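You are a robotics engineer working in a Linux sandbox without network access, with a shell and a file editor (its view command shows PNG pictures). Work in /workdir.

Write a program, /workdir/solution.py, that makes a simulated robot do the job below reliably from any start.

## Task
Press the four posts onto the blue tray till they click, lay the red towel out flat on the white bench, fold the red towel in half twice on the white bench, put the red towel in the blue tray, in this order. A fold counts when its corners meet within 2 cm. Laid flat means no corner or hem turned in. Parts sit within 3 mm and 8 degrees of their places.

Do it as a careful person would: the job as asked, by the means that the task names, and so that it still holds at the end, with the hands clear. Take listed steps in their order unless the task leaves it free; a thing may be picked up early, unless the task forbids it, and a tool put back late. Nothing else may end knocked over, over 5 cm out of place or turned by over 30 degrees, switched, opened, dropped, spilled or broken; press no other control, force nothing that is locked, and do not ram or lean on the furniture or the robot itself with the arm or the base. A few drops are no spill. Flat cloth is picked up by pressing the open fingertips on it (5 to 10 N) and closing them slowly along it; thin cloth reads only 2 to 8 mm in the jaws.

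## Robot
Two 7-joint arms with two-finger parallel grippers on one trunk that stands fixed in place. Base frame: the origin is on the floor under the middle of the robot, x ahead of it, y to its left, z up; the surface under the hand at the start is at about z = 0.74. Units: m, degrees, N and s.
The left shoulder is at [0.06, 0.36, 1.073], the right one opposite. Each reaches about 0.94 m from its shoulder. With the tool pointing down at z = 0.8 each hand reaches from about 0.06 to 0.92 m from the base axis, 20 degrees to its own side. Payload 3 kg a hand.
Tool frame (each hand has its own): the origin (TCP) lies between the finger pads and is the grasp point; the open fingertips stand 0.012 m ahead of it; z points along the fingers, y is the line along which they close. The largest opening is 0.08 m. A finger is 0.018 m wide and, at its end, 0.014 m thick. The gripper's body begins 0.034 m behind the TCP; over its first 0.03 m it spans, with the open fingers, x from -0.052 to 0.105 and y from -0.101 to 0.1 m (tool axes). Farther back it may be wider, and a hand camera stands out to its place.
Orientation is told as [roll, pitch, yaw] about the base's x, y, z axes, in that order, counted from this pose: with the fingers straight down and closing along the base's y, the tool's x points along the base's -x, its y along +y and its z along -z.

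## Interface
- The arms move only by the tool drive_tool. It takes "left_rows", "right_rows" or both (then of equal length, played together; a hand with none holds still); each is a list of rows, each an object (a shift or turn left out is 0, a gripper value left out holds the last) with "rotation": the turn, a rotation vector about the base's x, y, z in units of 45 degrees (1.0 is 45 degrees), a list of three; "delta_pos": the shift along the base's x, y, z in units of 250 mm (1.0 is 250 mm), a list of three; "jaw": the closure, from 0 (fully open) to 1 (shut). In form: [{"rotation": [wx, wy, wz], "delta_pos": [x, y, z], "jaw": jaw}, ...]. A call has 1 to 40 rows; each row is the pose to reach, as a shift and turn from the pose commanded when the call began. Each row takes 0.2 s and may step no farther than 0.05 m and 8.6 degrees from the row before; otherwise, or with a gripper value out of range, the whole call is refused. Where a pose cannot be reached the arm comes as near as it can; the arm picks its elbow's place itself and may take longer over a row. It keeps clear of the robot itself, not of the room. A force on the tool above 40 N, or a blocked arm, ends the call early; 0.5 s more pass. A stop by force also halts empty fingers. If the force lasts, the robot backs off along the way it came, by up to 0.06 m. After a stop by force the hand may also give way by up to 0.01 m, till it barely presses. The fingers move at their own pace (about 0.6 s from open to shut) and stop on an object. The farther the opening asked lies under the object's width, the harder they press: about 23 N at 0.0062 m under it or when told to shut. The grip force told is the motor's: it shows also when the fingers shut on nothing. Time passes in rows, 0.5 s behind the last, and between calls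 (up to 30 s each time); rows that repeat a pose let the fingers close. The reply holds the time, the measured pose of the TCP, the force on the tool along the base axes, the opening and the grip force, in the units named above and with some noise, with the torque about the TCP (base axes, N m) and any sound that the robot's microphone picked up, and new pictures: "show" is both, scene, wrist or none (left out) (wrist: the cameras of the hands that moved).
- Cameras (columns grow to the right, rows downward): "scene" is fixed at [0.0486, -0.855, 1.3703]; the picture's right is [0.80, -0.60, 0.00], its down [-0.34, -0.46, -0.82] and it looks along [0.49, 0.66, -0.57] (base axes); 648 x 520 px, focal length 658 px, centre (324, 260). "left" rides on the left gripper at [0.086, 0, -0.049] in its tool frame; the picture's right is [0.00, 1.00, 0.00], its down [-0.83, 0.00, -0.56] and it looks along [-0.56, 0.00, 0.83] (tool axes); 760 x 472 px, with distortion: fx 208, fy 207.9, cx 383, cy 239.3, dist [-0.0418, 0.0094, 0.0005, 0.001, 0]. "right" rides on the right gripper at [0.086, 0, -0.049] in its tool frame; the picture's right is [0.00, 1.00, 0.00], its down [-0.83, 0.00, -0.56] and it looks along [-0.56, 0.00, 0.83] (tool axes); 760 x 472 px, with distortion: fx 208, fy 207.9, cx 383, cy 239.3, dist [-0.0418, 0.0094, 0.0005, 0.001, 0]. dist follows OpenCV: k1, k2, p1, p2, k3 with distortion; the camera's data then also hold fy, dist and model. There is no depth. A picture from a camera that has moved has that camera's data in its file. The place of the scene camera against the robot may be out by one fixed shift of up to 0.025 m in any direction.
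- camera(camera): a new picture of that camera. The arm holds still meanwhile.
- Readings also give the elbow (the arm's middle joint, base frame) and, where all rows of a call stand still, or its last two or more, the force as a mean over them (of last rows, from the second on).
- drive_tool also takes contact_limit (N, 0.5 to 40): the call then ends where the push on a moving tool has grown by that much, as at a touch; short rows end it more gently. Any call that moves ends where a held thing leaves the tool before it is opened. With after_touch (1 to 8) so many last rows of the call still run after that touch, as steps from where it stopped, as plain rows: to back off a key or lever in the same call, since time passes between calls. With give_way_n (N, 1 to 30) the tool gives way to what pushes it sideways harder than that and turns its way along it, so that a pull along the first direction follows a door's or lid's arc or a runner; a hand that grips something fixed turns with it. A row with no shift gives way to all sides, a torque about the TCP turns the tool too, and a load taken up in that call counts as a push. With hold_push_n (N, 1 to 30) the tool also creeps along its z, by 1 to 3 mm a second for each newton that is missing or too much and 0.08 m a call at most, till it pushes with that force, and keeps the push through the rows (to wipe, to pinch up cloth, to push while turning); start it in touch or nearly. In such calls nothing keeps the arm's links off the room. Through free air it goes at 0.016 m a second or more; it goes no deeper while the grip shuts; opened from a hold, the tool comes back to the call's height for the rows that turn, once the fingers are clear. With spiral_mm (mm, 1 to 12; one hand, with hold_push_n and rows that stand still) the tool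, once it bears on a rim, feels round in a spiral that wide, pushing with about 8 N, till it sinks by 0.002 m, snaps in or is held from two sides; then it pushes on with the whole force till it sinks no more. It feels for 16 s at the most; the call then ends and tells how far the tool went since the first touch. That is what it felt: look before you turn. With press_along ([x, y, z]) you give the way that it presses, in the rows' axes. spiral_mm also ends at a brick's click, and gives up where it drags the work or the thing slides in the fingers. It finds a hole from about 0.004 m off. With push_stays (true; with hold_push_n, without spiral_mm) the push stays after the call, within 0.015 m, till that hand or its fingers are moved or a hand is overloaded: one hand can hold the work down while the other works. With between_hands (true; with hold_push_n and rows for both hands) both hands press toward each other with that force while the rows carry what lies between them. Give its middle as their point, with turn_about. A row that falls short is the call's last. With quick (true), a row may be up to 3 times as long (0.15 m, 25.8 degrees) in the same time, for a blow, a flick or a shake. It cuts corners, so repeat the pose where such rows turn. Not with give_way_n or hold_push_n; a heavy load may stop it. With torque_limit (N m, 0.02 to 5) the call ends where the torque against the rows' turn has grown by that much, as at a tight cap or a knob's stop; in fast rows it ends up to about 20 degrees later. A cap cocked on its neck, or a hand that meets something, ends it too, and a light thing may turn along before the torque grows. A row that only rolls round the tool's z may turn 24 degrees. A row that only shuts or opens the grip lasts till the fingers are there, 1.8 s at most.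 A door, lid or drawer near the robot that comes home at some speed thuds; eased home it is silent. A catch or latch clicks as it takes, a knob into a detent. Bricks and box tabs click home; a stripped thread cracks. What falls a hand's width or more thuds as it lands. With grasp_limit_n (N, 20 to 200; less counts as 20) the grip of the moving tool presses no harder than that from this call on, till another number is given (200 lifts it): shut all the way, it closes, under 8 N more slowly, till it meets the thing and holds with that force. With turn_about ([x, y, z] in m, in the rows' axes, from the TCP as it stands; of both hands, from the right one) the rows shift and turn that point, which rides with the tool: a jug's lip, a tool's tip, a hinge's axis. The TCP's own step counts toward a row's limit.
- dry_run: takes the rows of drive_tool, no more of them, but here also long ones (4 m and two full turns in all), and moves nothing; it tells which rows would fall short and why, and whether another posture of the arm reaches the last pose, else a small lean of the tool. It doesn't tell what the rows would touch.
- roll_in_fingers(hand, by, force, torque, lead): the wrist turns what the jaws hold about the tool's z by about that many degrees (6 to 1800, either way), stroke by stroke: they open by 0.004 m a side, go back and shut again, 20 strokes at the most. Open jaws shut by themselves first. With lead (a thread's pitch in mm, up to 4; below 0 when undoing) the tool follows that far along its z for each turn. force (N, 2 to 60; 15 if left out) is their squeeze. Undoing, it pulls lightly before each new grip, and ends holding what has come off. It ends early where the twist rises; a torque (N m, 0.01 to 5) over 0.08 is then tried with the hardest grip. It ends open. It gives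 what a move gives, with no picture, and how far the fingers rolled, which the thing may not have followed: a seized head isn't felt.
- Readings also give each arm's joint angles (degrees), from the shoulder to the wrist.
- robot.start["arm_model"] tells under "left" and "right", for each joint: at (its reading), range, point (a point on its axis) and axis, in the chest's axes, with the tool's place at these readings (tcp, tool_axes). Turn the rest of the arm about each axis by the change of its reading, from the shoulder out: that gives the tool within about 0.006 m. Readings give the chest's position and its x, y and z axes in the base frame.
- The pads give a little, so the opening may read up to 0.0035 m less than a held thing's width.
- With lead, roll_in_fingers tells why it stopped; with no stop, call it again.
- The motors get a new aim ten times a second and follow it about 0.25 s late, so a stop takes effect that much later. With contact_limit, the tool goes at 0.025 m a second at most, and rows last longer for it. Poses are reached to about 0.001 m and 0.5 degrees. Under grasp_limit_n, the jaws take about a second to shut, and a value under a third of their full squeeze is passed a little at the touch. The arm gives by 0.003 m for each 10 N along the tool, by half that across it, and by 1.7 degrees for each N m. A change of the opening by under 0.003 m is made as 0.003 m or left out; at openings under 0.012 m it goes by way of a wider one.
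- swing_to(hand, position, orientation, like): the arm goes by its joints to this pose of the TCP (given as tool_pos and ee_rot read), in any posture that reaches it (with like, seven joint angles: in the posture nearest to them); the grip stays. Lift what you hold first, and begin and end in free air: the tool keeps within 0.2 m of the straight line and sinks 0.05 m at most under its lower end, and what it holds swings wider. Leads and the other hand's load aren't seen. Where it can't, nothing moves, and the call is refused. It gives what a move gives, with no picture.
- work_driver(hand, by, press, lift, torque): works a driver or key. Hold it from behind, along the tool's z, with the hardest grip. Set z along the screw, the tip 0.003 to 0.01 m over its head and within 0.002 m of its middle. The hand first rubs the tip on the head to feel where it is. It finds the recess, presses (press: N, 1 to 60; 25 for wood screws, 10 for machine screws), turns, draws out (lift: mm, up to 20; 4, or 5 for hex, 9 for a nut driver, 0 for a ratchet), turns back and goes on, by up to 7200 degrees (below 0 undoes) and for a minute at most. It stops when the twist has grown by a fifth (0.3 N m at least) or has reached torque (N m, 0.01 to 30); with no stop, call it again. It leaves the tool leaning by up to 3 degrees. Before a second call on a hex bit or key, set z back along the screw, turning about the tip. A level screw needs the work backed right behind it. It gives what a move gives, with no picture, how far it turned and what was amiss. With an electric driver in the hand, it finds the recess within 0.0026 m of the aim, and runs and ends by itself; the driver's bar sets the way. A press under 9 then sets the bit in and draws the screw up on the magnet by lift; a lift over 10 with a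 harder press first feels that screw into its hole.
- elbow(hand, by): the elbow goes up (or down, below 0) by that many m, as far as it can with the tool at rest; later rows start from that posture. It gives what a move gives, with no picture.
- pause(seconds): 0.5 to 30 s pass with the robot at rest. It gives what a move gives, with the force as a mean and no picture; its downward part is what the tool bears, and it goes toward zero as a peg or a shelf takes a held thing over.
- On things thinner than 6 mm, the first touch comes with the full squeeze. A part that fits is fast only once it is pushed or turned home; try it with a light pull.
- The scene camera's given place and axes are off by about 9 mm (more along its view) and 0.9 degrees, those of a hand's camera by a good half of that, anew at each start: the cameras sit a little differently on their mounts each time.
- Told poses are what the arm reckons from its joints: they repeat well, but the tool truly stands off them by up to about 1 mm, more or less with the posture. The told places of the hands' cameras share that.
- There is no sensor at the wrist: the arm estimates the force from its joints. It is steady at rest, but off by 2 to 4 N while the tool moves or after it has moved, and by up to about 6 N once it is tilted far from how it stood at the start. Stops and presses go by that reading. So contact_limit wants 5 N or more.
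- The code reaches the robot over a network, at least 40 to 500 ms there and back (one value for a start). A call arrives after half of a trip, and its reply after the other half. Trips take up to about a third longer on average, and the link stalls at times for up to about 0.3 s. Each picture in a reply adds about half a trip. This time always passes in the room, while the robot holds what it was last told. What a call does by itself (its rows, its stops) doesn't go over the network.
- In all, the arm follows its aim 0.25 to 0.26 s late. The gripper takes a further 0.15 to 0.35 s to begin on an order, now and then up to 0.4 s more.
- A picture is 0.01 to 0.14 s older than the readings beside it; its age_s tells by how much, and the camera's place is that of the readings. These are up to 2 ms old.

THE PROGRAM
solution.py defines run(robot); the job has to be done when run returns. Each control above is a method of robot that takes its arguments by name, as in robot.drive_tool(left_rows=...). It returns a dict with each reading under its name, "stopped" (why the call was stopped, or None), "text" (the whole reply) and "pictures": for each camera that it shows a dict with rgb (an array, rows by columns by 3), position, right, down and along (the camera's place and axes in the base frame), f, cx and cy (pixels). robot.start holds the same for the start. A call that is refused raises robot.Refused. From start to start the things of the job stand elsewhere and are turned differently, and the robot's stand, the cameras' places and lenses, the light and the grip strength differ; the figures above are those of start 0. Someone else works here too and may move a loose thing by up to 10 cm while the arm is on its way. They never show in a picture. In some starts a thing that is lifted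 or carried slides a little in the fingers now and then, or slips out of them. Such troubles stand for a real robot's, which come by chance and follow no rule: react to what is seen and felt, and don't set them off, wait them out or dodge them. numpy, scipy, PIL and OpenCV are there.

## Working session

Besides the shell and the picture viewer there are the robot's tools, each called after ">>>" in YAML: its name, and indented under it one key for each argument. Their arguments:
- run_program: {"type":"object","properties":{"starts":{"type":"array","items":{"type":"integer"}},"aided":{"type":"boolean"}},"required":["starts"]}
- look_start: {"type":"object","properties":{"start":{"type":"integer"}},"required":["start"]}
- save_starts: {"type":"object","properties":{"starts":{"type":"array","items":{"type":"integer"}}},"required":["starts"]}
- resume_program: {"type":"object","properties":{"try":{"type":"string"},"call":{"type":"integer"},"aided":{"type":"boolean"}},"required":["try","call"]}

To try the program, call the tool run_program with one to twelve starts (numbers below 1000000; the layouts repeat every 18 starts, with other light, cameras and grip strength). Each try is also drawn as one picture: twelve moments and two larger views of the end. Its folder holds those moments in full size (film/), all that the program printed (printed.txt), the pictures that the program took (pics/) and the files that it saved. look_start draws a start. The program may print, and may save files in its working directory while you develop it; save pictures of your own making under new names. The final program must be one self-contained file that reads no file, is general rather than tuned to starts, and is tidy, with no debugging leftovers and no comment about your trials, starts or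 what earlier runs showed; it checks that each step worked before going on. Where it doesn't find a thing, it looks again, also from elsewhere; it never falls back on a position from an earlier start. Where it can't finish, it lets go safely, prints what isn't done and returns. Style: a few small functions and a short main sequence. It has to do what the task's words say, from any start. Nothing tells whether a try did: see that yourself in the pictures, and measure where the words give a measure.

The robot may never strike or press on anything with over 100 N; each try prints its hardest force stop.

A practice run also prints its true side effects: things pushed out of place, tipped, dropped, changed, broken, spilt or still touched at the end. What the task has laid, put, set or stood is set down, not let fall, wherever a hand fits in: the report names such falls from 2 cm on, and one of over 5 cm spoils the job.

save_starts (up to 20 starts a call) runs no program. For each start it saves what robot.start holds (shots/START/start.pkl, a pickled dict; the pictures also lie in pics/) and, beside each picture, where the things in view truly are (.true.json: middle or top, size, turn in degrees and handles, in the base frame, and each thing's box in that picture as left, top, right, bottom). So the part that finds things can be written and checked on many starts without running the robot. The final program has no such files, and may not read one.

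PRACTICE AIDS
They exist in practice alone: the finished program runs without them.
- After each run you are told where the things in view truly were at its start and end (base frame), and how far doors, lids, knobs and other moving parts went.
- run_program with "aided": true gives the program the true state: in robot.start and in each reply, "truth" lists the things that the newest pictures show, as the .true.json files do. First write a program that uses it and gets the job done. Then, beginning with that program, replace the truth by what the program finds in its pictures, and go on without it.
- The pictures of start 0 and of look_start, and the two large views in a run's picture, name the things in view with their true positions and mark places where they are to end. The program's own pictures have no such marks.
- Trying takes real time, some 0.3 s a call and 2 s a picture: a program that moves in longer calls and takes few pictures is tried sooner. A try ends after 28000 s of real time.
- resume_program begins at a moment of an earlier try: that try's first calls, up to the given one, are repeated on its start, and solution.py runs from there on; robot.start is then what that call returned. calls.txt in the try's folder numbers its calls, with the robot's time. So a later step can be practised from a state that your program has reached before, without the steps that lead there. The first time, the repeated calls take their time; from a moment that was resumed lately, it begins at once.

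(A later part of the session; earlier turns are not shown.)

View /workdir/v/a.png

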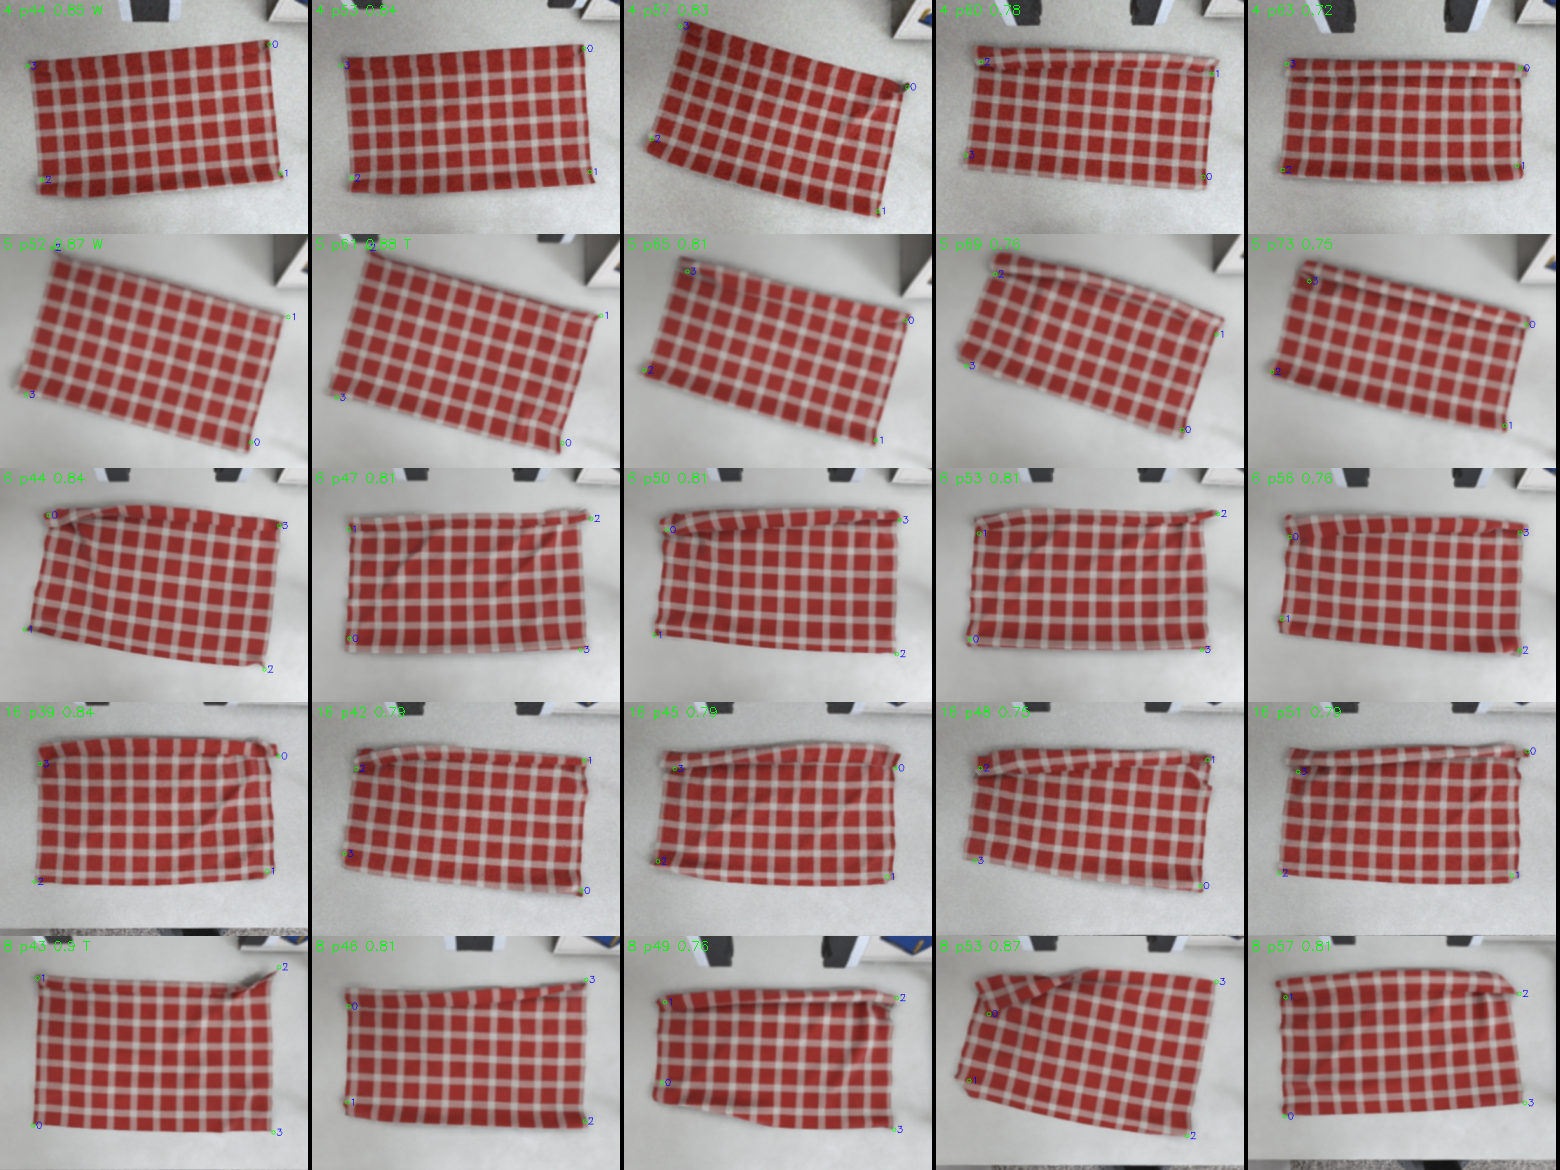

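```bash
cd /workdir; wc -l src/*; diff dev/src_078/50_cloth.py src/50_cloth.py; echo ------------; diff dev/src_078/60_towel.py src/60_towel.py
```

```text
  373 src/10_core.py
   18 src/15_dev.py
  233 src/20_vision.py
  224 src/30_posts.py
  104 src/40_outline.py
  251 src/50_cloth.py
  203 src/60_towel.py
  153 src/70_fold.py
   81 src/80_tray.py
   47 src/90_main.py
 1687 total
5c5
< # are the hand's turn from the outward direction, its added tilt and their cost.
---
> # are the hand's turn from the outward direction, its added tilt and their cost. The hand then rises by the lift.
7c7
< Pinch = namedtuple('Pinch', 'open shut opening styles')
---
> Pinch = namedtuple('Pinch', 'open shut opening styles lift', defaults=[.012])
39,41c39,41
< def trailing(depth, inset=.014):
<     """Steps that let a hanging towel down, its free hem first, and draw it out flat."""
<     return [(depth + .075, depth - inset + .03), (depth + .035, depth - inset - .015), (inset + .01, .03), (inset, .025), (inset, .003)]
---
> def trailing(depth):
>     """Steps that let a hanging towel down, its free end first, and draw it out."""
>     return [(depth + .075, depth + .03), (depth + .035, depth - .015), (.01, .03), (0, .025), (0, .003)]
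112a113
>     skews = (0, 20, -20, 10)  # the hand's turn at each try
154,155c155,156
<         log('AIM', arm.name, skew, sharp and sharp.tip - corner.tip, np.linalg.norm(seen.rim - corner.tip, axis=1).min())  # DEV
<         if not sharp and np.linalg.norm(seen.rim - corner.tip, axis=1).min() > .025 + corner.blunt:
---
>         log('AIM', arm.name, skew, sharp and sharp.tip - corner.tip, seen.off_rim(corner.tip))  # DEV
>         if not sharp and seen.off_rim(corner.tip) > .025 + corner.blunt:
183,185c184,186
<         """Press the open fingertips down and close them along the bench; a hand that misses tries again, turned a little."""
<         waiting = list(self.plans)
<         for skew in (0, 20, -20, 10) if self.hover() else ():
---
>         """Pinch the towel with one hand after the other; a hand that misses tries again."""
>         waiting = sorted(self.plans, key=lambda arm: -self.pinches[arm].lift)
>         for skew in self.skews if self.hover() else ():
190,191c191,193
<             self.cell.drive({arm: [raised(grip, .03), raised(grip, .006)] for arm, grip in grips.items()}, speed=.1)
<             for arm in grips:
---
>             self.cell.drive({arm: [raised(grip, .045)] for arm, grip in grips.items()})
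>             for arm, grip in grips.items():
>                 arm.move([raised(grip, .025), raised(grip, .006)], speed=.1)
193c195
<             self.cell.drive({arm: [raised(arm.pose, .012)] for arm in grips}, speed=.06)
---
>                 arm.move([raised(arm.pose, self.pinches[arm].lift)], speed=.06)
209,210c211,212
<     def follow(self, stations, speed=.16):
<         """Move without setting the towel swinging, and go on to the end if it slips. Tells whether it is still held."""
---
>     def follow(self, stations, speed, quick=False):
>         """Carry the towel through stations, and go on to the end if it slips. Tells whether it is still held."""
212,213c214,215
<         if self.cell.drive(ways, speed=speed, ease=5)['stopped']:
<             self.cell.drive({arm: poses[-1:] for arm, poses in ways.items()}, speed=speed)
---
>         if self.cell.drive(ways, speed=speed, **({'quick': True} if quick else {'ease': 5}))['stopped']:
>             self.cell.drive({arm: poses[-1:] for arm, poses in ways.items()})
215a218,224
>     def hang(self):
>         return self.follow(self.stations[:7], .22)
> 
>     def lay(self):
>         towel_truth(self.cell, 'hung')  # DEV
>         return self.follow(self.stations[6:], .16)
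> 
236d244
<         scene(cell, 'released')  # DEV
239d246
<         scene(cell, 'wiped')  # DEV
------------
3c3
< HALF, QUARTER = np.array([TOWEL[1] / 2, TOWEL[0]]), np.array([TOWEL[0] / 2, TOWEL[1] / 2])
---
> HALF, QUARTER = TOWEL[::-1] * [.5, 1], TOWEL / 2
32,34c32,34
< def handiest_end(hold, facing, size, steps):
<     """The cost of the best place to lay the towel with a size (depth, width), facing a way, and the station there."""
<     cell, turn = hold.cell, facing - hold.start[3]
---
> def placing(cell, facing, size, runs=(0,)):
>     """Places for the middle of a towel with a size (depth, width) that faces a way, and what each costs in room and reach.
>     It is to be free to run so far ahead."""
37,41c37,49
<     room = np.min([cell.beside_tray(rim) - .1, cell.before_leaflet(rim, BENCH) - .055,
<                    3 * (rim[..., 0] - cell.front - .03), .5 * (cell.end - .2 - rim[..., 1])], axis=(0, 2))
<     costs = (np.minimum(room, 0) / .025) ** 2 + (turn / 120) ** 2
<     costs += np.min([strain(cell.left, rim[:, a]) + strain(cell.right, rim[:, b]) for a, b in (FLANKS if size is TOWEL else SPINE)], 0)
<     ends = middles + size[0] / 2 * heading(facing)
---
>     swept = [np.minimum(cell.beside_tray(spots) - .01, cell.before_leaflet(spots, BENCH + .05) - .02)
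>              for spots in (rim + run * heading(facing) for run in runs)]
>     room = np.min([cell.beside_tray(rim) - .1, cell.before_leaflet(rim, BENCH) - .055, *swept,
>                    3 * (rim[..., 0] - cell.front - .04), .5 * (cell.end - .2 - rim[..., 1])], axis=(0, 2))
>     reach = [strain(cell.left, rim[:, a]) + strain(cell.right, rim[:, b]) for a, b in (FLANKS if size is TOWEL else SPINE)]
>     return middles, (np.minimum(room, 0) / .025) ** 2 + np.min(reach, 0)
> 
> 
> def handiest_end(hold, facing, size, steps):
>     """The cost of the best place at which a hold can lay the towel, facing a way, and the station there."""
>     backs, heights = np.transpose(steps)
>     middles, costs = placing(hold.cell, facing, size, (size[0] - .014 - backs.max(), (heights / 2 - backs).max()))
>     ends, turn = middles + (size[0] / 2 - .014) * heading(facing), facing - hold.start[3]
45c53,54
<     return costs.min() + np.linalg.norm(ends[costs.argmin()] - hold.start[:2]), np.array([*ends[costs.argmin()], 0, facing])
---
>     end = ends[costs.argmin()]
>     return costs.min() + (turn / 120) ** 2 + np.linalg.norm(end - hold.start[:2]), np.array([*end, 0, facing])
48,54c57,65
< def best_hold(options, steps, tries=5):
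<     """Of options (cost, end, hold), the cheapest hold that the arms can carry through; or None."""
<     for _, end, hold in sorted(options, key=lambda option: option[0])[:tries]:
<         if hold.plan(course(hold.start, end, steps)):
<             hold.middle = end[:2] - (steps[1][0] - .035) / 2 * heading(end[3])
<             return hold
<     return None
---
> def best_hold(options, tries=8):
>     """Of options (cost, end, steps, hold), the hold that the arms can carry through at the least cost; or None."""
>     best, least = None, np.inf
>     for cost, end, steps, hold in sorted(options, key=lambda option: option[0])[:tries]:
>         hold = copy.copy(hold)
>         if cost + 1.5 < least and hold.plan(course(hold.start, end, steps)) and cost + hold.cost < least:
>             best, least = hold, cost + hold.cost
>             hold.middle = end[:2] - (steps[0][1] - .05) / 2 * heading(end[3])
>     return best
57,59c68,69
< def two_handed(cell, towel, places, steps, flip):
<     """Options for taking two places (corner, pinch), one in each hand, and laying the towel down, flipped or as it lies."""
<     options = []
---
> def both_hands(cell, places):
>     """The ways to share two places (corner, pinch) between the hands: the bearing from the right hand to the left, and who takes which."""
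62d71
<         side = 90 if ((left[0].tip - towel.middle) @ heading(across + 90) > 0) != flip else -90
64,65c73,82
<             hold = Hold(cell, {cell.right: right, cell.left: left}, across + side)
<             for final in (45, 60, 70, 80, 90, 100, 110):
---
>             yield across, {cell.right: right, cell.left: left}
> 
> 
> def spreading(cell, towel, places, depth, flip):
>     """Options for taking two places, one in each hand, and laying the towel down; if asked, on its other face."""
>     options, steps = [], trailing(depth)
>     for (across, shared), side in itertools.product(both_hands(cell, places), (90, -90)):
>         hold = Hold(cell, shared, across + side)
>         if not flip or (hold.start[:2] - towel.middle) @ heading(across + side) < 0:
>             for final in (45, 60, 75, 90, 105):
67c84
<                 options.append((cost + ((final - 90) / 20) ** 2 + ((across - 90) / 120) ** 2, end, hold))
---
>                 options.append((cost + ((final - 90) / 20) ** 2 + ((across - 90) / 120) ** 2, end, steps, hold))
73,74c90,91
<     A layer that lies over the hem falls open only if the towel is flipped."""
<     ranked, steps = [], trailing(TOWEL[0])
---
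>     A layer that lies over the hem can fall open only if the towel is flipped."""
>     ranked = []
78c95
<         span, merit = np.linalg.norm(line), poorer.merit + better.merit
---
>         span, merit, along = np.linalg.norm(line), poorer.merit + better.merit, towel.runs_along(poorer.tip, better.tip)
80,82c97,99
<         if 25 < abs(wrap(better.outward - bearing(line))) < 65 and .45 < span < .54 and better.merit > .5:
<             covered = towel.runs_along(poorer.tip, better.tip) < .5
<             ranked.append((2 + merit - 15 * abs(span - TOWEL[1]) - 1.2 * covered - 1.5 * repeats, pair, covered or repeats > 1))
---
>         square = any(20 < abs(wrap(corner.outward - bearing(way))) < 70 for corner, way in ((better, line), (poorer, -line)))
>         if square and .43 < span < .54 and max(along, .25) + better.merit / 2 > .65:
>             ranked.append((.5 * merit + 3 * along - 15 * abs(span - TOWEL[1]) - 1.5 * repeats, pair, along < .5 or repeats > 1))
85,86c102,103
<     log('PAIRS', [(round(m, 2), np.round([c.tip for c in p], 2).tolist(), f) for m, p, f in ranked])  # DEV
<     return first(best_hold(two_handed(cell, towel, [(corner, ANY_PINCH) for corner in pair], steps, flip), steps)
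---
>     log('PAIRS', [(round(float(m), 2), np.round([c.tip for c in p], 2).tolist(), bool(f)) for m, p, f in ranked])  # DEV
>     return first(best_hold(spreading(cell, towel, [(corner, ANY_PINCH) for corner in pair], TOWEL[0] - .014, flip))
94c111
<     steps, size = trailing(.58, .02), np.array([.58, .2])
---
>     steps, size = trailing(.56), np.array([.58, .2])
102,103c119,120
<         hold = best_hold([(*handiest_end(hold, corner.outward + wrap(facing - corner.outward), size, steps), hold)
<                           for hold in holds for facing in (-105, -90, -75, 75, 90, 105)], steps)
---
>         hold = best_hold([(*handiest_end(hold, corner.outward + wrap(facing - corner.outward), size, steps), steps, hold)
>                           for hold in holds for facing in (-105, -90, -75, 75, 90, 105)], 5)
117c134
<     if hold.follow(hold.stations[:7], .22) and len(hold.grips) == 2:
---
>     if hold.hang() and len(hold.grips) == 2:
119c136
<     if hold.follow(hold.stations[6:]):
---
>     if hold.lay():
127,131c144,146
<     steps, options = trailing(TOWEL[0], FLAP), []
<     for pair in (corners[1:3], [corners[3], corners[0]]):
<         options += [(cost + 40 * (pair[0].blunt + pair[1].blunt), end, hold)
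<                     for cost, end, hold in two_handed(cell, towel, scoops(pair), steps, True)]
<     hold = best_hold(options, steps, 14)
---
>     options = [(cost + 40 * (pair[0].blunt + pair[1].blunt), *rest) for pair in (corners[1:3], [corners[3], corners[0]])
>                for cost, *rest in spreading(cell, towel, scoops(pair), TOWEL[0] - FLAP, True)]
>     hold = best_hold(options, 14)
134,136c149,150
<     hold.follow(hold.stations[:7], .22)
<     scene(cell, 'hung')  # DEV
<     hold.follow(hold.stations[6:])
---
>     hold.hang()
>     hold.lay()
```

```bash
cd /workdir; cat src/50_cloth.py src/60_towel.py
```

```text
# ---------------------------------------------------------------- handling cloth

PINCH_Z, HOVER = BENCH + 0.016, 0.11
# A pinch has the TCP at these places (outward, leftward) from a corner's tip as the jaws are open and shut. Its styles
# are the hand's turn from the outward direction, its added tilt and their cost. The hand then rises by the lift.
# Fingers that start on the cloth take its top layer only; one that starts beside it scoops up all layers.
Pinch = namedtuple('Pinch', 'open shut opening styles lift', defaults=[.012])
ANY_PINCH = Pinch((-.02, 0), (-.02, 0), .04, [(flip + skew, 0, abs(skew) / 25) for flip in (0, 180) for skew in (0, -30, 30, -60, 60)])
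# An end is held a flap's length from its hem and a little inside its sides; the flap is rolled up in the jaws.
FLAP, INSET = 0.05, 0.012


def scoops(pair):
    """The places (corner, pinch) for the two corners of an end: one finger holds the cloth, the other sweeps the hem in."""
    outward, opening, places = bearing(pair[1].tip - pair[0].tip) - 90, FLAP + .006, []
    for corner, side in zip(pair, (1, -1)):
        ends = [spin(45 * side) @ [part * opening - FLAP, side * (INSET + 1.4 * max(corner.blunt - .008, 0))] for part in (.5, 0)]
        styles = [(135 * side + flip, tilt, abs(tilt) / 40 + flip / 400) for flip in (0, 180) for tilt in (0, -12, 12, -24)]
        places.append((corner._replace(outward=outward - 45 * side), Pinch(*ends, opening, styles)))
    return places


def leaning(arm, spot, height, yaw):
    """A pose whose fingers lean outward where the arm is stretched, and inward where it is cramped."""
    reach = spot - arm.shoulder
    far, most = np.hypot(np.linalg.norm(reach), height - .1), 22 + 80 * height
    lean = 250 * (far - np.clip(far, .36, .68)) * unit(reach) @ heading(yaw)
    return np.array([*spot, PINCH_Z + height, yaw, -np.clip(lean, -most, most)])


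def above(pose):
    """A pose to hover over a grip, drawn back along the fingers."""
    return raised(pose, HOVER) + [*(HOVER * np.tan(np.radians(pose[4])) * heading(pose[3])), 0, 0, 0]


# A station (x, y, height, facing) places the middle between the hands and turns the held edge to face a way.
# Steps (back, height) count from where that edge is to end.

def trailing(depth):
    """Steps that let a hanging towel down, its free end first, and draw it out."""
    return [(depth + .075, depth + .03), (depth + .035, depth - .015), (.01, .03), (0, .025), (0, .003)]


def course(start, end, steps):
    """The stations from a grip on the bench up, round and through the steps; the seventh is the first step."""
    lay = np.array([(*(end[:2] - back * heading(end[3])), height, end[3]) for back, height in steps])
    lifted = start + [.7, .7, 1, 0] * (lay[0] - start)
    return np.array([start + [0, 0, .04, 0], *np.linspace(lifted, lay[0], 6), *lay[1:]])


def carried(arm, grip, start, stations):
    """The poses of a hand that has a grip at one station and keeps it through others."""
    added = [0, 0, 0, 0, grip[4] - leaning(arm, grip[:2], 0, grip[3])[4]]
    return [leaning(arm, [x, y] + spin(facing - start[3]) @ (grip[:2] - start[:2]), height, grip[3] + facing - start[3]) + added
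            for x, y, height, facing in stations]


def pressing(arm, force):
    """The options for a push on the bench, counted from what the arm reads as it comes down through the air."""
    return {'hold_push_n': float(force + np.clip(arm.read('ft_force')[2], -2, 5))}


def touch(cell, poses, roll=np.zeros(2)):
    """Press the shut fingertips on the cloth, rolling the hands by a small, level rotation vector."""
    cell.drive({arm: [raised(pose, .035)] * 3 + [raised(pose, .007)] for arm, pose in poses.items()}, speed=.12, opening=0)
    for arm in poses:
        cell.call('drive_tool', **{f'{arm.name}_rows': [{'rotation': [*(roll / 45).tolist(), 0.0]}] * 7}, **pressing(arm, 4))


def stroke(cell, poses, way):
    """Smooth cloth in a direction: one fingertip of each hand pins it, the other is raised a little and wipes."""
    touch(cell, poses, 2 * heading(way - 90))
    rows = [{'jaw': float(1 - part), 'delta_pos': [*(part * MAX_OPENING / 2 * heading(way) / .25).tolist(), 0.0]}
            for part in [*np.linspace(.15, 1, 8), 1]]
    cell.call('drive_tool', **{f'{arm.name}_rows': rows for arm in poses})


def lift_off(cell, arms):
    cell.drive({arm: [raised(arm.pose, .035), above(arm.pose)] for arm in arms}, speed=.12)


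def plan_together(choices):
    """From each arm's (ways, extra costs), the cheapest plans on which the arms keep apart; or None.
    An arm that is given no ways counts as parked."""
    plans = {}
    for arm, (ways, extra) in choices.items():
        found = arm.plan(ways, extra, swing=False, opening=.04, alone=True, count=200)
        plans[arm] = list({(way.tobytes(), *np.round(posture[:5] / 30)): (cost, posture, way)
                           for cost, posture, way in found[::-1]}.values())
        if not found:
            return None
    if len(plans) == 1:
        plans[arm.other] = arm.other.plan([[arm.other.home] * len(ways[0])], swing=False, alone=True, count=1)
    paths = densify(np.array([[way[0], *way] for found in plans.values() for _, _, way in found]), .05, 15)
    bodies = []
    for (arm, found), own in zip(plans.items(), np.split(paths, [len(plans[next(iter(plans))])])):
        joints = [np.array([posture for _, posture, _ in found])]
        for poses in own.swapaxes(0, 1):
            joints.append(arm.inverse(poses, joints[-1])[0])
        centres, radii = arm.spheres(np.hstack(joints).reshape(-1, 7), .04)
        bodies.append(zip(found, centres.reshape(len(found), len(joints), -1, 3)))
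    near = []  # DEV
    for (one, ours), (other, theirs) in sorted(itertools.product(*bodies), key=lambda both: both[0][0][0] + both[1][0][0]):
        if gap_between(ours, theirs, radii).min() > 0:
            return dict(zip(choices, (one, other)))
        g = gap_between(ours, theirs, radii); near.append((round(g.min(), 3), int(g.argmin()), len(g), round(one[0], 1), round(other[0], 1), one[2][1, 3:].round().tolist(), other[2][1, 3:].round().tolist()))  # DEV
    log('TOO NEAR', near[0], max(near))  # DEV
    return None


class Hold:
    """One hand or two at the towel's rim, each with its pinch, and the course along which they are to carry it."""
    skews = (0, 20, -20, 10)  # the hand's turn at each try

    def __init__(self, cell, places, facing):
        self.cell = cell
        self.corners, self.pinches = ({arm: place[part] for arm, place in places.items()} for part in (0, 1))
        self.spots = {arm: corner.tip + spin(corner.outward) @ pinch.shut for arm, (corner, pinch) in places.items()}
        self.start = np.array([*np.mean(list(self.spots.values()), 0), 0, facing])
        self.stations = self.plans = self.grips = self.middle = None

    def plan(self, stations):
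        """Find postures in which the hands can go through the stations. Tells whether there are any."""
        self.stations, choices = stations, {}
        for arm, pinch in self.pinches.items():
            ways = []
            for turn, tilt, _ in pinch.styles:
                grip = leaning(arm, self.spots[arm], 0, self.corners[arm].outward + turn) + [0, 0, 0, 0, tilt]
                opened = np.array([*(self.corners[arm].tip + spin(self.corners[arm].outward) @ pinch.open), *grip[2:]])
                poses = carried(arm, grip, self.start, self.stations)
                ways.append([above(grip), opened, grip, *poses, above(poses[-1])])
            choices[arm] = ways, [cost for _, _, cost in pinch.styles]
        self.plans = plan_together(choices)
        log('HOLD', [a.name for a in self.spots], self.start, stations[-1], self.plans and np.array([p[0] for p in self.plans.values()]))  # DEV
        return self.plans is not None

    @property
    def cost(self):
        return sum(plan[0] for plan in self.plans.values())

    def hover(self):
        """Swing the hands over their places. Tells whether they got there."""
        for arm, plan in sorted(self.plans.items(), key=lambda item: -item[0].side):
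            if arm.other not in self.plans:
                arm.other.park()
            if not arm.reach(plan):
                return False
        return True

    def aim(self, arm, skew=0):
        """The pose at a hand's place as a close look shows it; None if the towel has been moved."""
        corner, pinch, planned = self.corners[arm], self.pinches[arm], self.plans[arm][2][1]
        seen = Outline(self.cell, arm.look(), corner.tip)
        sharp = seen.corner_near(corner.tip, corner.outward, .03) if corner.blunt < .012 else None
        log('AIM', arm.name, skew, sharp and sharp.tip - corner.tip, seen.off_rim(corner.tip))  # DEV
        if not sharp and seen.off_rim(corner.tip) > .025 + corner.blunt:
            return None
        self.corners[arm] = corner = corner._replace(tip=(sharp or corner).tip)
        spot = corner.tip + spin(corner.outward + skew) @ pinch.open
        return np.array([*spot, planned[2], planned[3] + skew, planned[4]])

    def work_jaws(self, arms, parts, **options):
        """Take the jaws through parts of their openings, each hand moving as its pinch asks."""
        rows = {}
        for arm in arms:
            pinch, turn = self.pinches[arm], arm.pose[3] - self.plans[arm][2][1, 3]
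            way = spin(self.corners[arm].outward + turn) @ np.subtract(pinch.open, pinch.shut)
            rows[f'{arm.name}_rows'] = [{'jaw': float(max(1 - part * pinch.opening / MAX_OPENING, 0)),
                                         'delta_pos': [*((part - parts[0]) * way / .25).tolist(), 0.0]} for part in parts]
        return self.cell.call('drive_tool', **rows, **options)

    def shut(self, arm):
        """Press the fingertips down and close them slowly, going on where a snag stops them."""
        parts = [1] * 5 + [*np.linspace(1, .3, 7), 0, 0]
        for push in (pressing(arm, 7), pressing(arm, 4), pressing(arm, 3)):
            if not self.work_jaws([arm], parts, **push)['stopped']:
                break
            parts = [*np.linspace(arm.read('grip_width') / self.pinches[arm].opening, .3, 6), 0, 0]

    def holds(self, arm):
        return .0007 < arm.read('grip_width') < .02

    def take(self):
        """Pinch the towel with one hand after the other; a hand that misses tries again."""
        waiting = sorted(self.plans, key=lambda arm: -self.pinches[arm].lift)
        for skew in self.skews if self.hover() else ():
            grips = {arm: self.aim(arm, skew) for arm in waiting}
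            if any(grip is None for grip in grips.values()):
                break
            self.work_jaws(grips, [1])
            self.cell.drive({arm: [raised(grip, .045)] for arm, grip in grips.items()})
            for arm, grip in grips.items():
                arm.move([raised(grip, .025), raised(grip, .006)], speed=.1)
                self.shut(arm)
                arm.move([raised(arm.pose, self.pinches[arm].lift)], speed=.06)
            log('PINCH', [a.name for a in grips], np.array([a.read('grip_width') for a in grips]))  # DEV
            waiting = [arm for arm in self.plans if not self.holds(arm)]
            if not waiting:
                self.settle_grips()
                return True
            self.let_go(waiting, press=False)
        self.let_go([arm for arm in self.plans if arm not in waiting], press=False)
        return False

    def settle_grips(self, slack=.002):
        """Centre the grips on the first station, as far apart as the hands now stand."""
        span = np.linalg.norm(np.ptp([arm.pose[:2] for arm in self.plans], axis=0))
        self.grips = {arm: np.array([*(self.start[:2] + unit(self.spots[arm] - self.start[:2]) * (span - slack) / 2), *way[1, 2:]])
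                      for arm, (_, _, way) in self.plans.items()}

    def follow(self, stations, speed, quick=False):
        """Carry the towel through stations, and go on to the end if it slips. Tells whether it is still held."""
        ways = {arm: carried(arm, grip, self.start, stations) for arm, grip in self.grips.items()}
        if self.cell.drive(ways, speed=speed, **({'quick': True} if quick else {'ease': 5}))['stopped']:
            self.cell.drive({arm: poses[-1:] for arm, poses in ways.items()})
        return all(map(self.holds, ways))

    def hang(self):
        return self.follow(self.stations[:7], .22)

    def lay(self):
        towel_truth(self.cell, 'hung')  # DEV
        return self.follow(self.stations[6:], .16)

    def stretch(self):
        """Draw the hanging towel taut between the hands."""
        left, right = self.cell.left, self.cell.right
        apart = right.pose[:2] + .58 * unit(left.pose[:2] - right.pose[:2])
        left.move([[*apart, *left.pose[2:]]], speed=.025, contact_limit=7)
        self.settle_grips(.008)
        log('SPAN', np.linalg.norm(left.pose[:2] - right.pose[:2]))  # DEV

    def let_go(self, arms, press=True):
        """Open the jaws, if need be pressing lightly to smooth the pleat, and lift the hands off."""
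        if arms:
            self.work_jaws(arms, *([[0] * 4 + [*np.linspace(.3, 1.1, 6)]] if press else [[.6]]), **({'hold_push_n': 4} if press else {}))
            lift_off(self.cell, arms)

    def unroll(self):
        """Let go of a scooped end, stroke its flap out forward from behind, and draw the hem taut between two fingertips."""
        cell, way = self.cell, self.stations[-1, 3]
        ahead, roots = np.r_[heading(way), 0, 0, 0], {arm: raised(arm.pose, PINCH_Z - arm.pose[2]) for arm in self.grips}
        outward = {arm: np.r_[unit((roots[arm] - roots[arm.other])[:2]), 0, 0, 0] for arm in roots}
        cell.drive({arm: [arm.pose] * 4 + [raised(arm.pose, .04)] for arm in roots}, speed=.1, opening=.02)
        stroke(cell, {arm: root - .038 * ahead for arm, root in roots.items()}, way)
        cell.drive({arm: [raised(arm.pose, .035)] for arm in roots}, speed=.12)
        touch(cell, {arm: root + .018 * ahead - .014 * outward[arm] for arm, root in roots.items()})
        cell.drive({arm: [arm.pose + .016 * outward[arm]] * 2 for arm in roots}, speed=.025)
        lift_off(cell, roots)


# ---------------------------------------------------------------- the towel

HALF, QUARTER = TOWEL[::-1] * [.5, 1], TOWEL / 2
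SQUARE = np.array(list(itertools.product(np.linspace(-.5, .5, 7), repeat=2)))
# The square's points that the hands may take next: of the open towel, and of one that is drawn out from a corner.
FLANKS, SPINE = [(0, 42), (42, 0), (6, 48), (48, 6)], [(3, 45), (45, 3)]


def look_at_towel(cell, spot, distance=.4):
    """The towel's whole outline: seen from over a spot, else from over the part in sight or from elsewhere."""
    others = [(cell.front + .27, cell.tray[1] + y) for y in (.45, .1, .7)]
    for _ in range(6):
        arm = cell.right if spot[1] < cell.tray[1] + .15 else cell.left
        arm.other.park()
        view = arm.look_at(spot, distance, tilts=(25, 15, 0, -15))
        towel = Outline(cell, view) if view else None
        if towel and towel.area > .01 and not towel.cut.any() and np.linalg.norm(towel.middle - spot) < .15:
            towel_truth(cell, 'seen')  # DEV
            return towel
        if towel and towel.area > .003:
            spot, distance = towel.middle, min(distance + .05, .5)
        elif others:
            spot = others.pop(0)
    raise Unfinished('the towel was not found')


def strain(arm, spots, height=0):
    reach = np.hypot(np.linalg.norm(spots - arm.shoulder, axis=-1), max(height - .1, 0))
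    return np.maximum((reach - .7) / .08, (.44 - reach) / .07).clip(0) ** 2


def placing(cell, facing, size, runs=(0,)):
    """Places for the middle of a towel with a size (depth, width) that faces a way, and what each costs in room and reach.
    It is to be free to run so far ahead."""
    middles = level_grid(cell.front + np.arange(.1, .45, .015), cell.tray[1] + np.arange(.2, .8, .015))[..., :2].reshape(-1, 2)
    rim = middles[:, None] + (SQUARE * size) @ spin(facing).T
    swept = [np.minimum(cell.beside_tray(spots) - .01, cell.before_leaflet(spots, BENCH + .05) - .02)
             for spots in (rim + run * heading(facing) for run in runs)]
    room = np.min([cell.beside_tray(rim) - .1, cell.before_leaflet(rim, BENCH) - .055, *swept,
                   3 * (rim[..., 0] - cell.front - .04), .5 * (cell.end - .2 - rim[..., 1])], axis=(0, 2))
    reach = [strain(cell.left, rim[:, a]) + strain(cell.right, rim[:, b]) for a, b in (FLANKS if size is TOWEL else SPINE)]
    return middles, (np.minimum(room, 0) / .025) ** 2 + np.min(reach, 0)


def handiest_end(hold, facing, size, steps):
    """The cost of the best place at which a hold can lay the towel, facing a way, and the station there."""
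    backs, heights = np.transpose(steps)
    middles, costs = placing(hold.cell, facing, size, (size[0] - .014 - backs.max(), (heights / 2 - backs).max()))
    ends, turn = middles + (size[0] / 2 - .014) * heading(facing), facing - hold.start[3]
    for arm, spot in hold.spots.items():
        hands = ends + spin(turn) @ (spot - hold.start[:2])
        costs += np.max([strain(arm, hands - back * heading(facing), height) for back, height in steps], 0) + strain(arm, spot)
    end = ends[costs.argmin()]
    return costs.min() + (turn / 120) ** 2 + np.linalg.norm(end - hold.start[:2]), np.array([*end, 0, facing])


def best_hold(options, tries=8):
    """Of options (cost, end, steps, hold), the hold that the arms can carry through at the least cost; or None."""
    best, least = None, np.inf
    for cost, end, steps, hold in sorted(options, key=lambda option: option[0])[:tries]:
        hold = copy.copy(hold)
        if cost + 1.5 < least and hold.plan(course(hold.start, end, steps)) and cost + hold.cost < least:
            best, least = hold, cost + hold.cost
            hold.middle = end[:2] - (steps[0][1] - .05) / 2 * heading(end[3])
    return best


def both_hands(cell, places):
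    """The ways to share two places (corner, pinch) between the hands: the bearing from the right hand to the left, and who takes which."""
    for right, left in (places, places[::-1]):
        across = 90 + wrap(bearing(left[0].tip - right[0].tip) - 90)
        if abs(across - 90) < 125:
            yield across, {cell.right: right, cell.left: left}


def spreading(cell, towel, places, depth, flip):
    """Options for taking two places, one in each hand, and laying the towel down; if asked, on its other face."""
    options, steps = [], trailing(depth)
    for (across, shared), side in itertools.product(both_hands(cell, places), (90, -90)):
        hold = Hold(cell, shared, across + side)
        if not flip or (hold.start[:2] - towel.middle) @ heading(across + side) < 0:
            for final in (45, 60, 75, 90, 105):
                cost, end = handiest_end(hold, final + side, TOWEL, steps)
                options.append((cost + ((final - 90) / 20) ** 2 + ((across - 90) / 120) ** 2, end, steps, hold))
    return options


def hold_by_pair(cell, towel, tried):
    """A hold on two corners that seem to end a long hem or, failing that, on two that lie opposite; or None.
    A layer that lies over the hem can fall open only if the towel is flipped."""
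    ranked = []
    for pair in itertools.combinations(towel.corners, 2):
        poorer, better = sorted(pair, key=lambda corner: corner.merit)
        line = better.tip - poorer.tip
        span, merit, along = np.linalg.norm(line), poorer.merit + better.merit, towel.runs_along(poorer.tip, better.tip)
        repeats = sum(all(np.linalg.norm(spots - corner.tip, axis=1).min() < .05 for corner in pair) for spots in tried)
        square = any(20 < abs(wrap(corner.outward - bearing(way))) < 70 for corner, way in ((better, line), (poorer, -line)))
        if square and .43 < span < .54 and max(along, .25) + better.merit / 2 > .65:
            ranked.append((.5 * merit + 3 * along - 15 * abs(span - TOWEL[1]) - 1.5 * repeats, pair, along < .5 or repeats > 1))
        elif span > .5:
            ranked.append((.5 * merit + 5 * (span - .6) - .3 * repeats, pair, False))
    log('PAIRS', [(round(float(m), 2), np.round([c.tip for c in p], 2).tolist(), bool(f)) for m, p, f in ranked])  # DEV
    return first(best_hold(spreading(cell, towel, [(corner, ANY_PINCH) for corner in pair], TOWEL[0] - .014, flip))
                 for score, pair, flip in sorted(ranked, key=lambda item: -item[0])[:4] if score > -.4)


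def hold_by_one(cell, towel, tried):
    """A hold on the likeliest of the towel's own corners, or on any spot of its rim; or None."""
    spots = towel.rim[::len(towel.rim) // 8]
    corners = towel.corners + [Corner(spot, bearing(spot - towel.middle), 0, -1) for spot in spots]
    steps, size = trailing(.56), np.array([.58, .2])

    def promise(corner):
        repeats = sum(np.linalg.norm(spots - corner.tip, axis=1).min() < .04 for spots in tried)
        return corner.merit + np.linalg.norm(corner.tip - towel.middle) - .5 * repeats

    for corner in sorted(corners, key=promise, reverse=True):
        holds = [Hold(cell, {arm: (corner, ANY_PINCH)}, corner.outward) for arm in (cell.left, cell.right)]
        hold = best_hold([(*handiest_end(hold, corner.outward + wrap(facing - corner.outward), size, steps), steps, hold)
                          for hold in holds for facing in (-105, -90, -75, 75, 90, 105)], 5)
        if hold:
            return hold
    return None


def lay_out(cell, towel, tried):
    """Hang the towel up and lay it down more open. Hung by one corner it shows the opposite one; hung by these, the others."""
    hold = hold_by_pair(cell, towel, tried) or hold_by_one(cell, towel, tried)
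    if hold is None:
        raise Unfinished('the towel lies out of reach')
    if not hold.take():
        tried.append(np.array([*hold.spots.values()]))
        return towel.middle
    if hold.hang() and len(hold.grips) == 2:
        hold.stretch()
    if hold.lay():
        tried.append(np.array([arm.pose[:2] for arm in hold.grips]))
    hold.let_go(hold.grips)
    return hold.middle


def turn_over(cell, towel, corners):
    """Lay the open towel down on its other face, which brings what was tucked under to the top. Tells where it lies then."""
    options = [(cost + 40 * (pair[0].blunt + pair[1].blunt), *rest) for pair in (corners[1:3], [corners[3], corners[0]])
               for cost, *rest in spreading(cell, towel, scoops(pair), TOWEL[0] - FLAP, True)]
    hold = best_hold(options, 14)
    if hold is None or not hold.take():
        return None
    hold.hang()
    hold.lay()
    hold.unroll()
    return hold.middle


def wipe(cell, corner):
    """Stroke a corner outward, from behind whatever of it may lie turned in."""
    start = (-max(.036 + 1.6 * corner.blunt, .06), 0)
    pinch = Pinch(start, start, MAX_OPENING, [(turn, tilt, abs(tilt) / 25) for turn in (-90, 90) for tilt in (0, -15, 15)])
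    holds = [Hold(cell, {arm: (corner, pinch)}, corner.outward) for arm in (cell.left, cell.right)]
    end = holds[0].start + [*(MAX_OPENING / 2 * heading(corner.outward)), .003, 0]
    hold = min((hold for hold in holds if hold.plan([end])), key=lambda hold: hold.cost, default=None)
    if hold and hold.hover():
        arm, = hold.plans
        pose = hold.aim(arm)
        if pose is not None:
            stroke(cell, {arm: pose}, corner.outward)
            lift_off(cell, [arm])
            arm.look()  # DEV


def faults(towel, corners, slack):
    """The corners that are turned in, or that end a side which is too short."""
    tips = np.array([corner.tip for corner in corners])
    short = np.tile(TOWEL, 2) - np.linalg.norm(np.roll(tips, -1, 0) - tips, axis=1) > 1.5 * slack
    return [corner for k, corner in enumerate(corners) if corner.blunt > slack or short[k] or short[k - 1]]


def spread_towel(cell, spot):
    """Lay the towel out flat, with no corner or hem turned in."""
    tried, mends = [], 0
    for _ in range(24):
        towel = look_at_towel(cell, spot)
        corners = towel.as_rectangle(TOWEL, .055)
        if corners is None:
            spot = lay_out(cell, towel, tried)
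            continue
        if towel.rim[:, 0].min() < cell.front + .008:
            goal = box_round(towel.rim)[0] + [cell.front + .03 - min(corner.tip[0] for corner in corners), 0]
            spot = shift_towel(cell, towel, box_round(towel.rim)[3], goal, 0)[0].middle
            continue
        faulty, spot = faults(towel, corners, .009 + .001 * max(mends - 3, 0)), towel.middle
        log('FAULTS', mends, len(faulty))  # DEV
        if not faulty:
            return towel
        mends += 1
        if mends % 2:
            for corner in faulty:
                wipe(cell, corner)
        else:
            spot = first([turn_over(cell, towel, corners), spot])
    raise Unfinished('the towel could not be laid flat')
```

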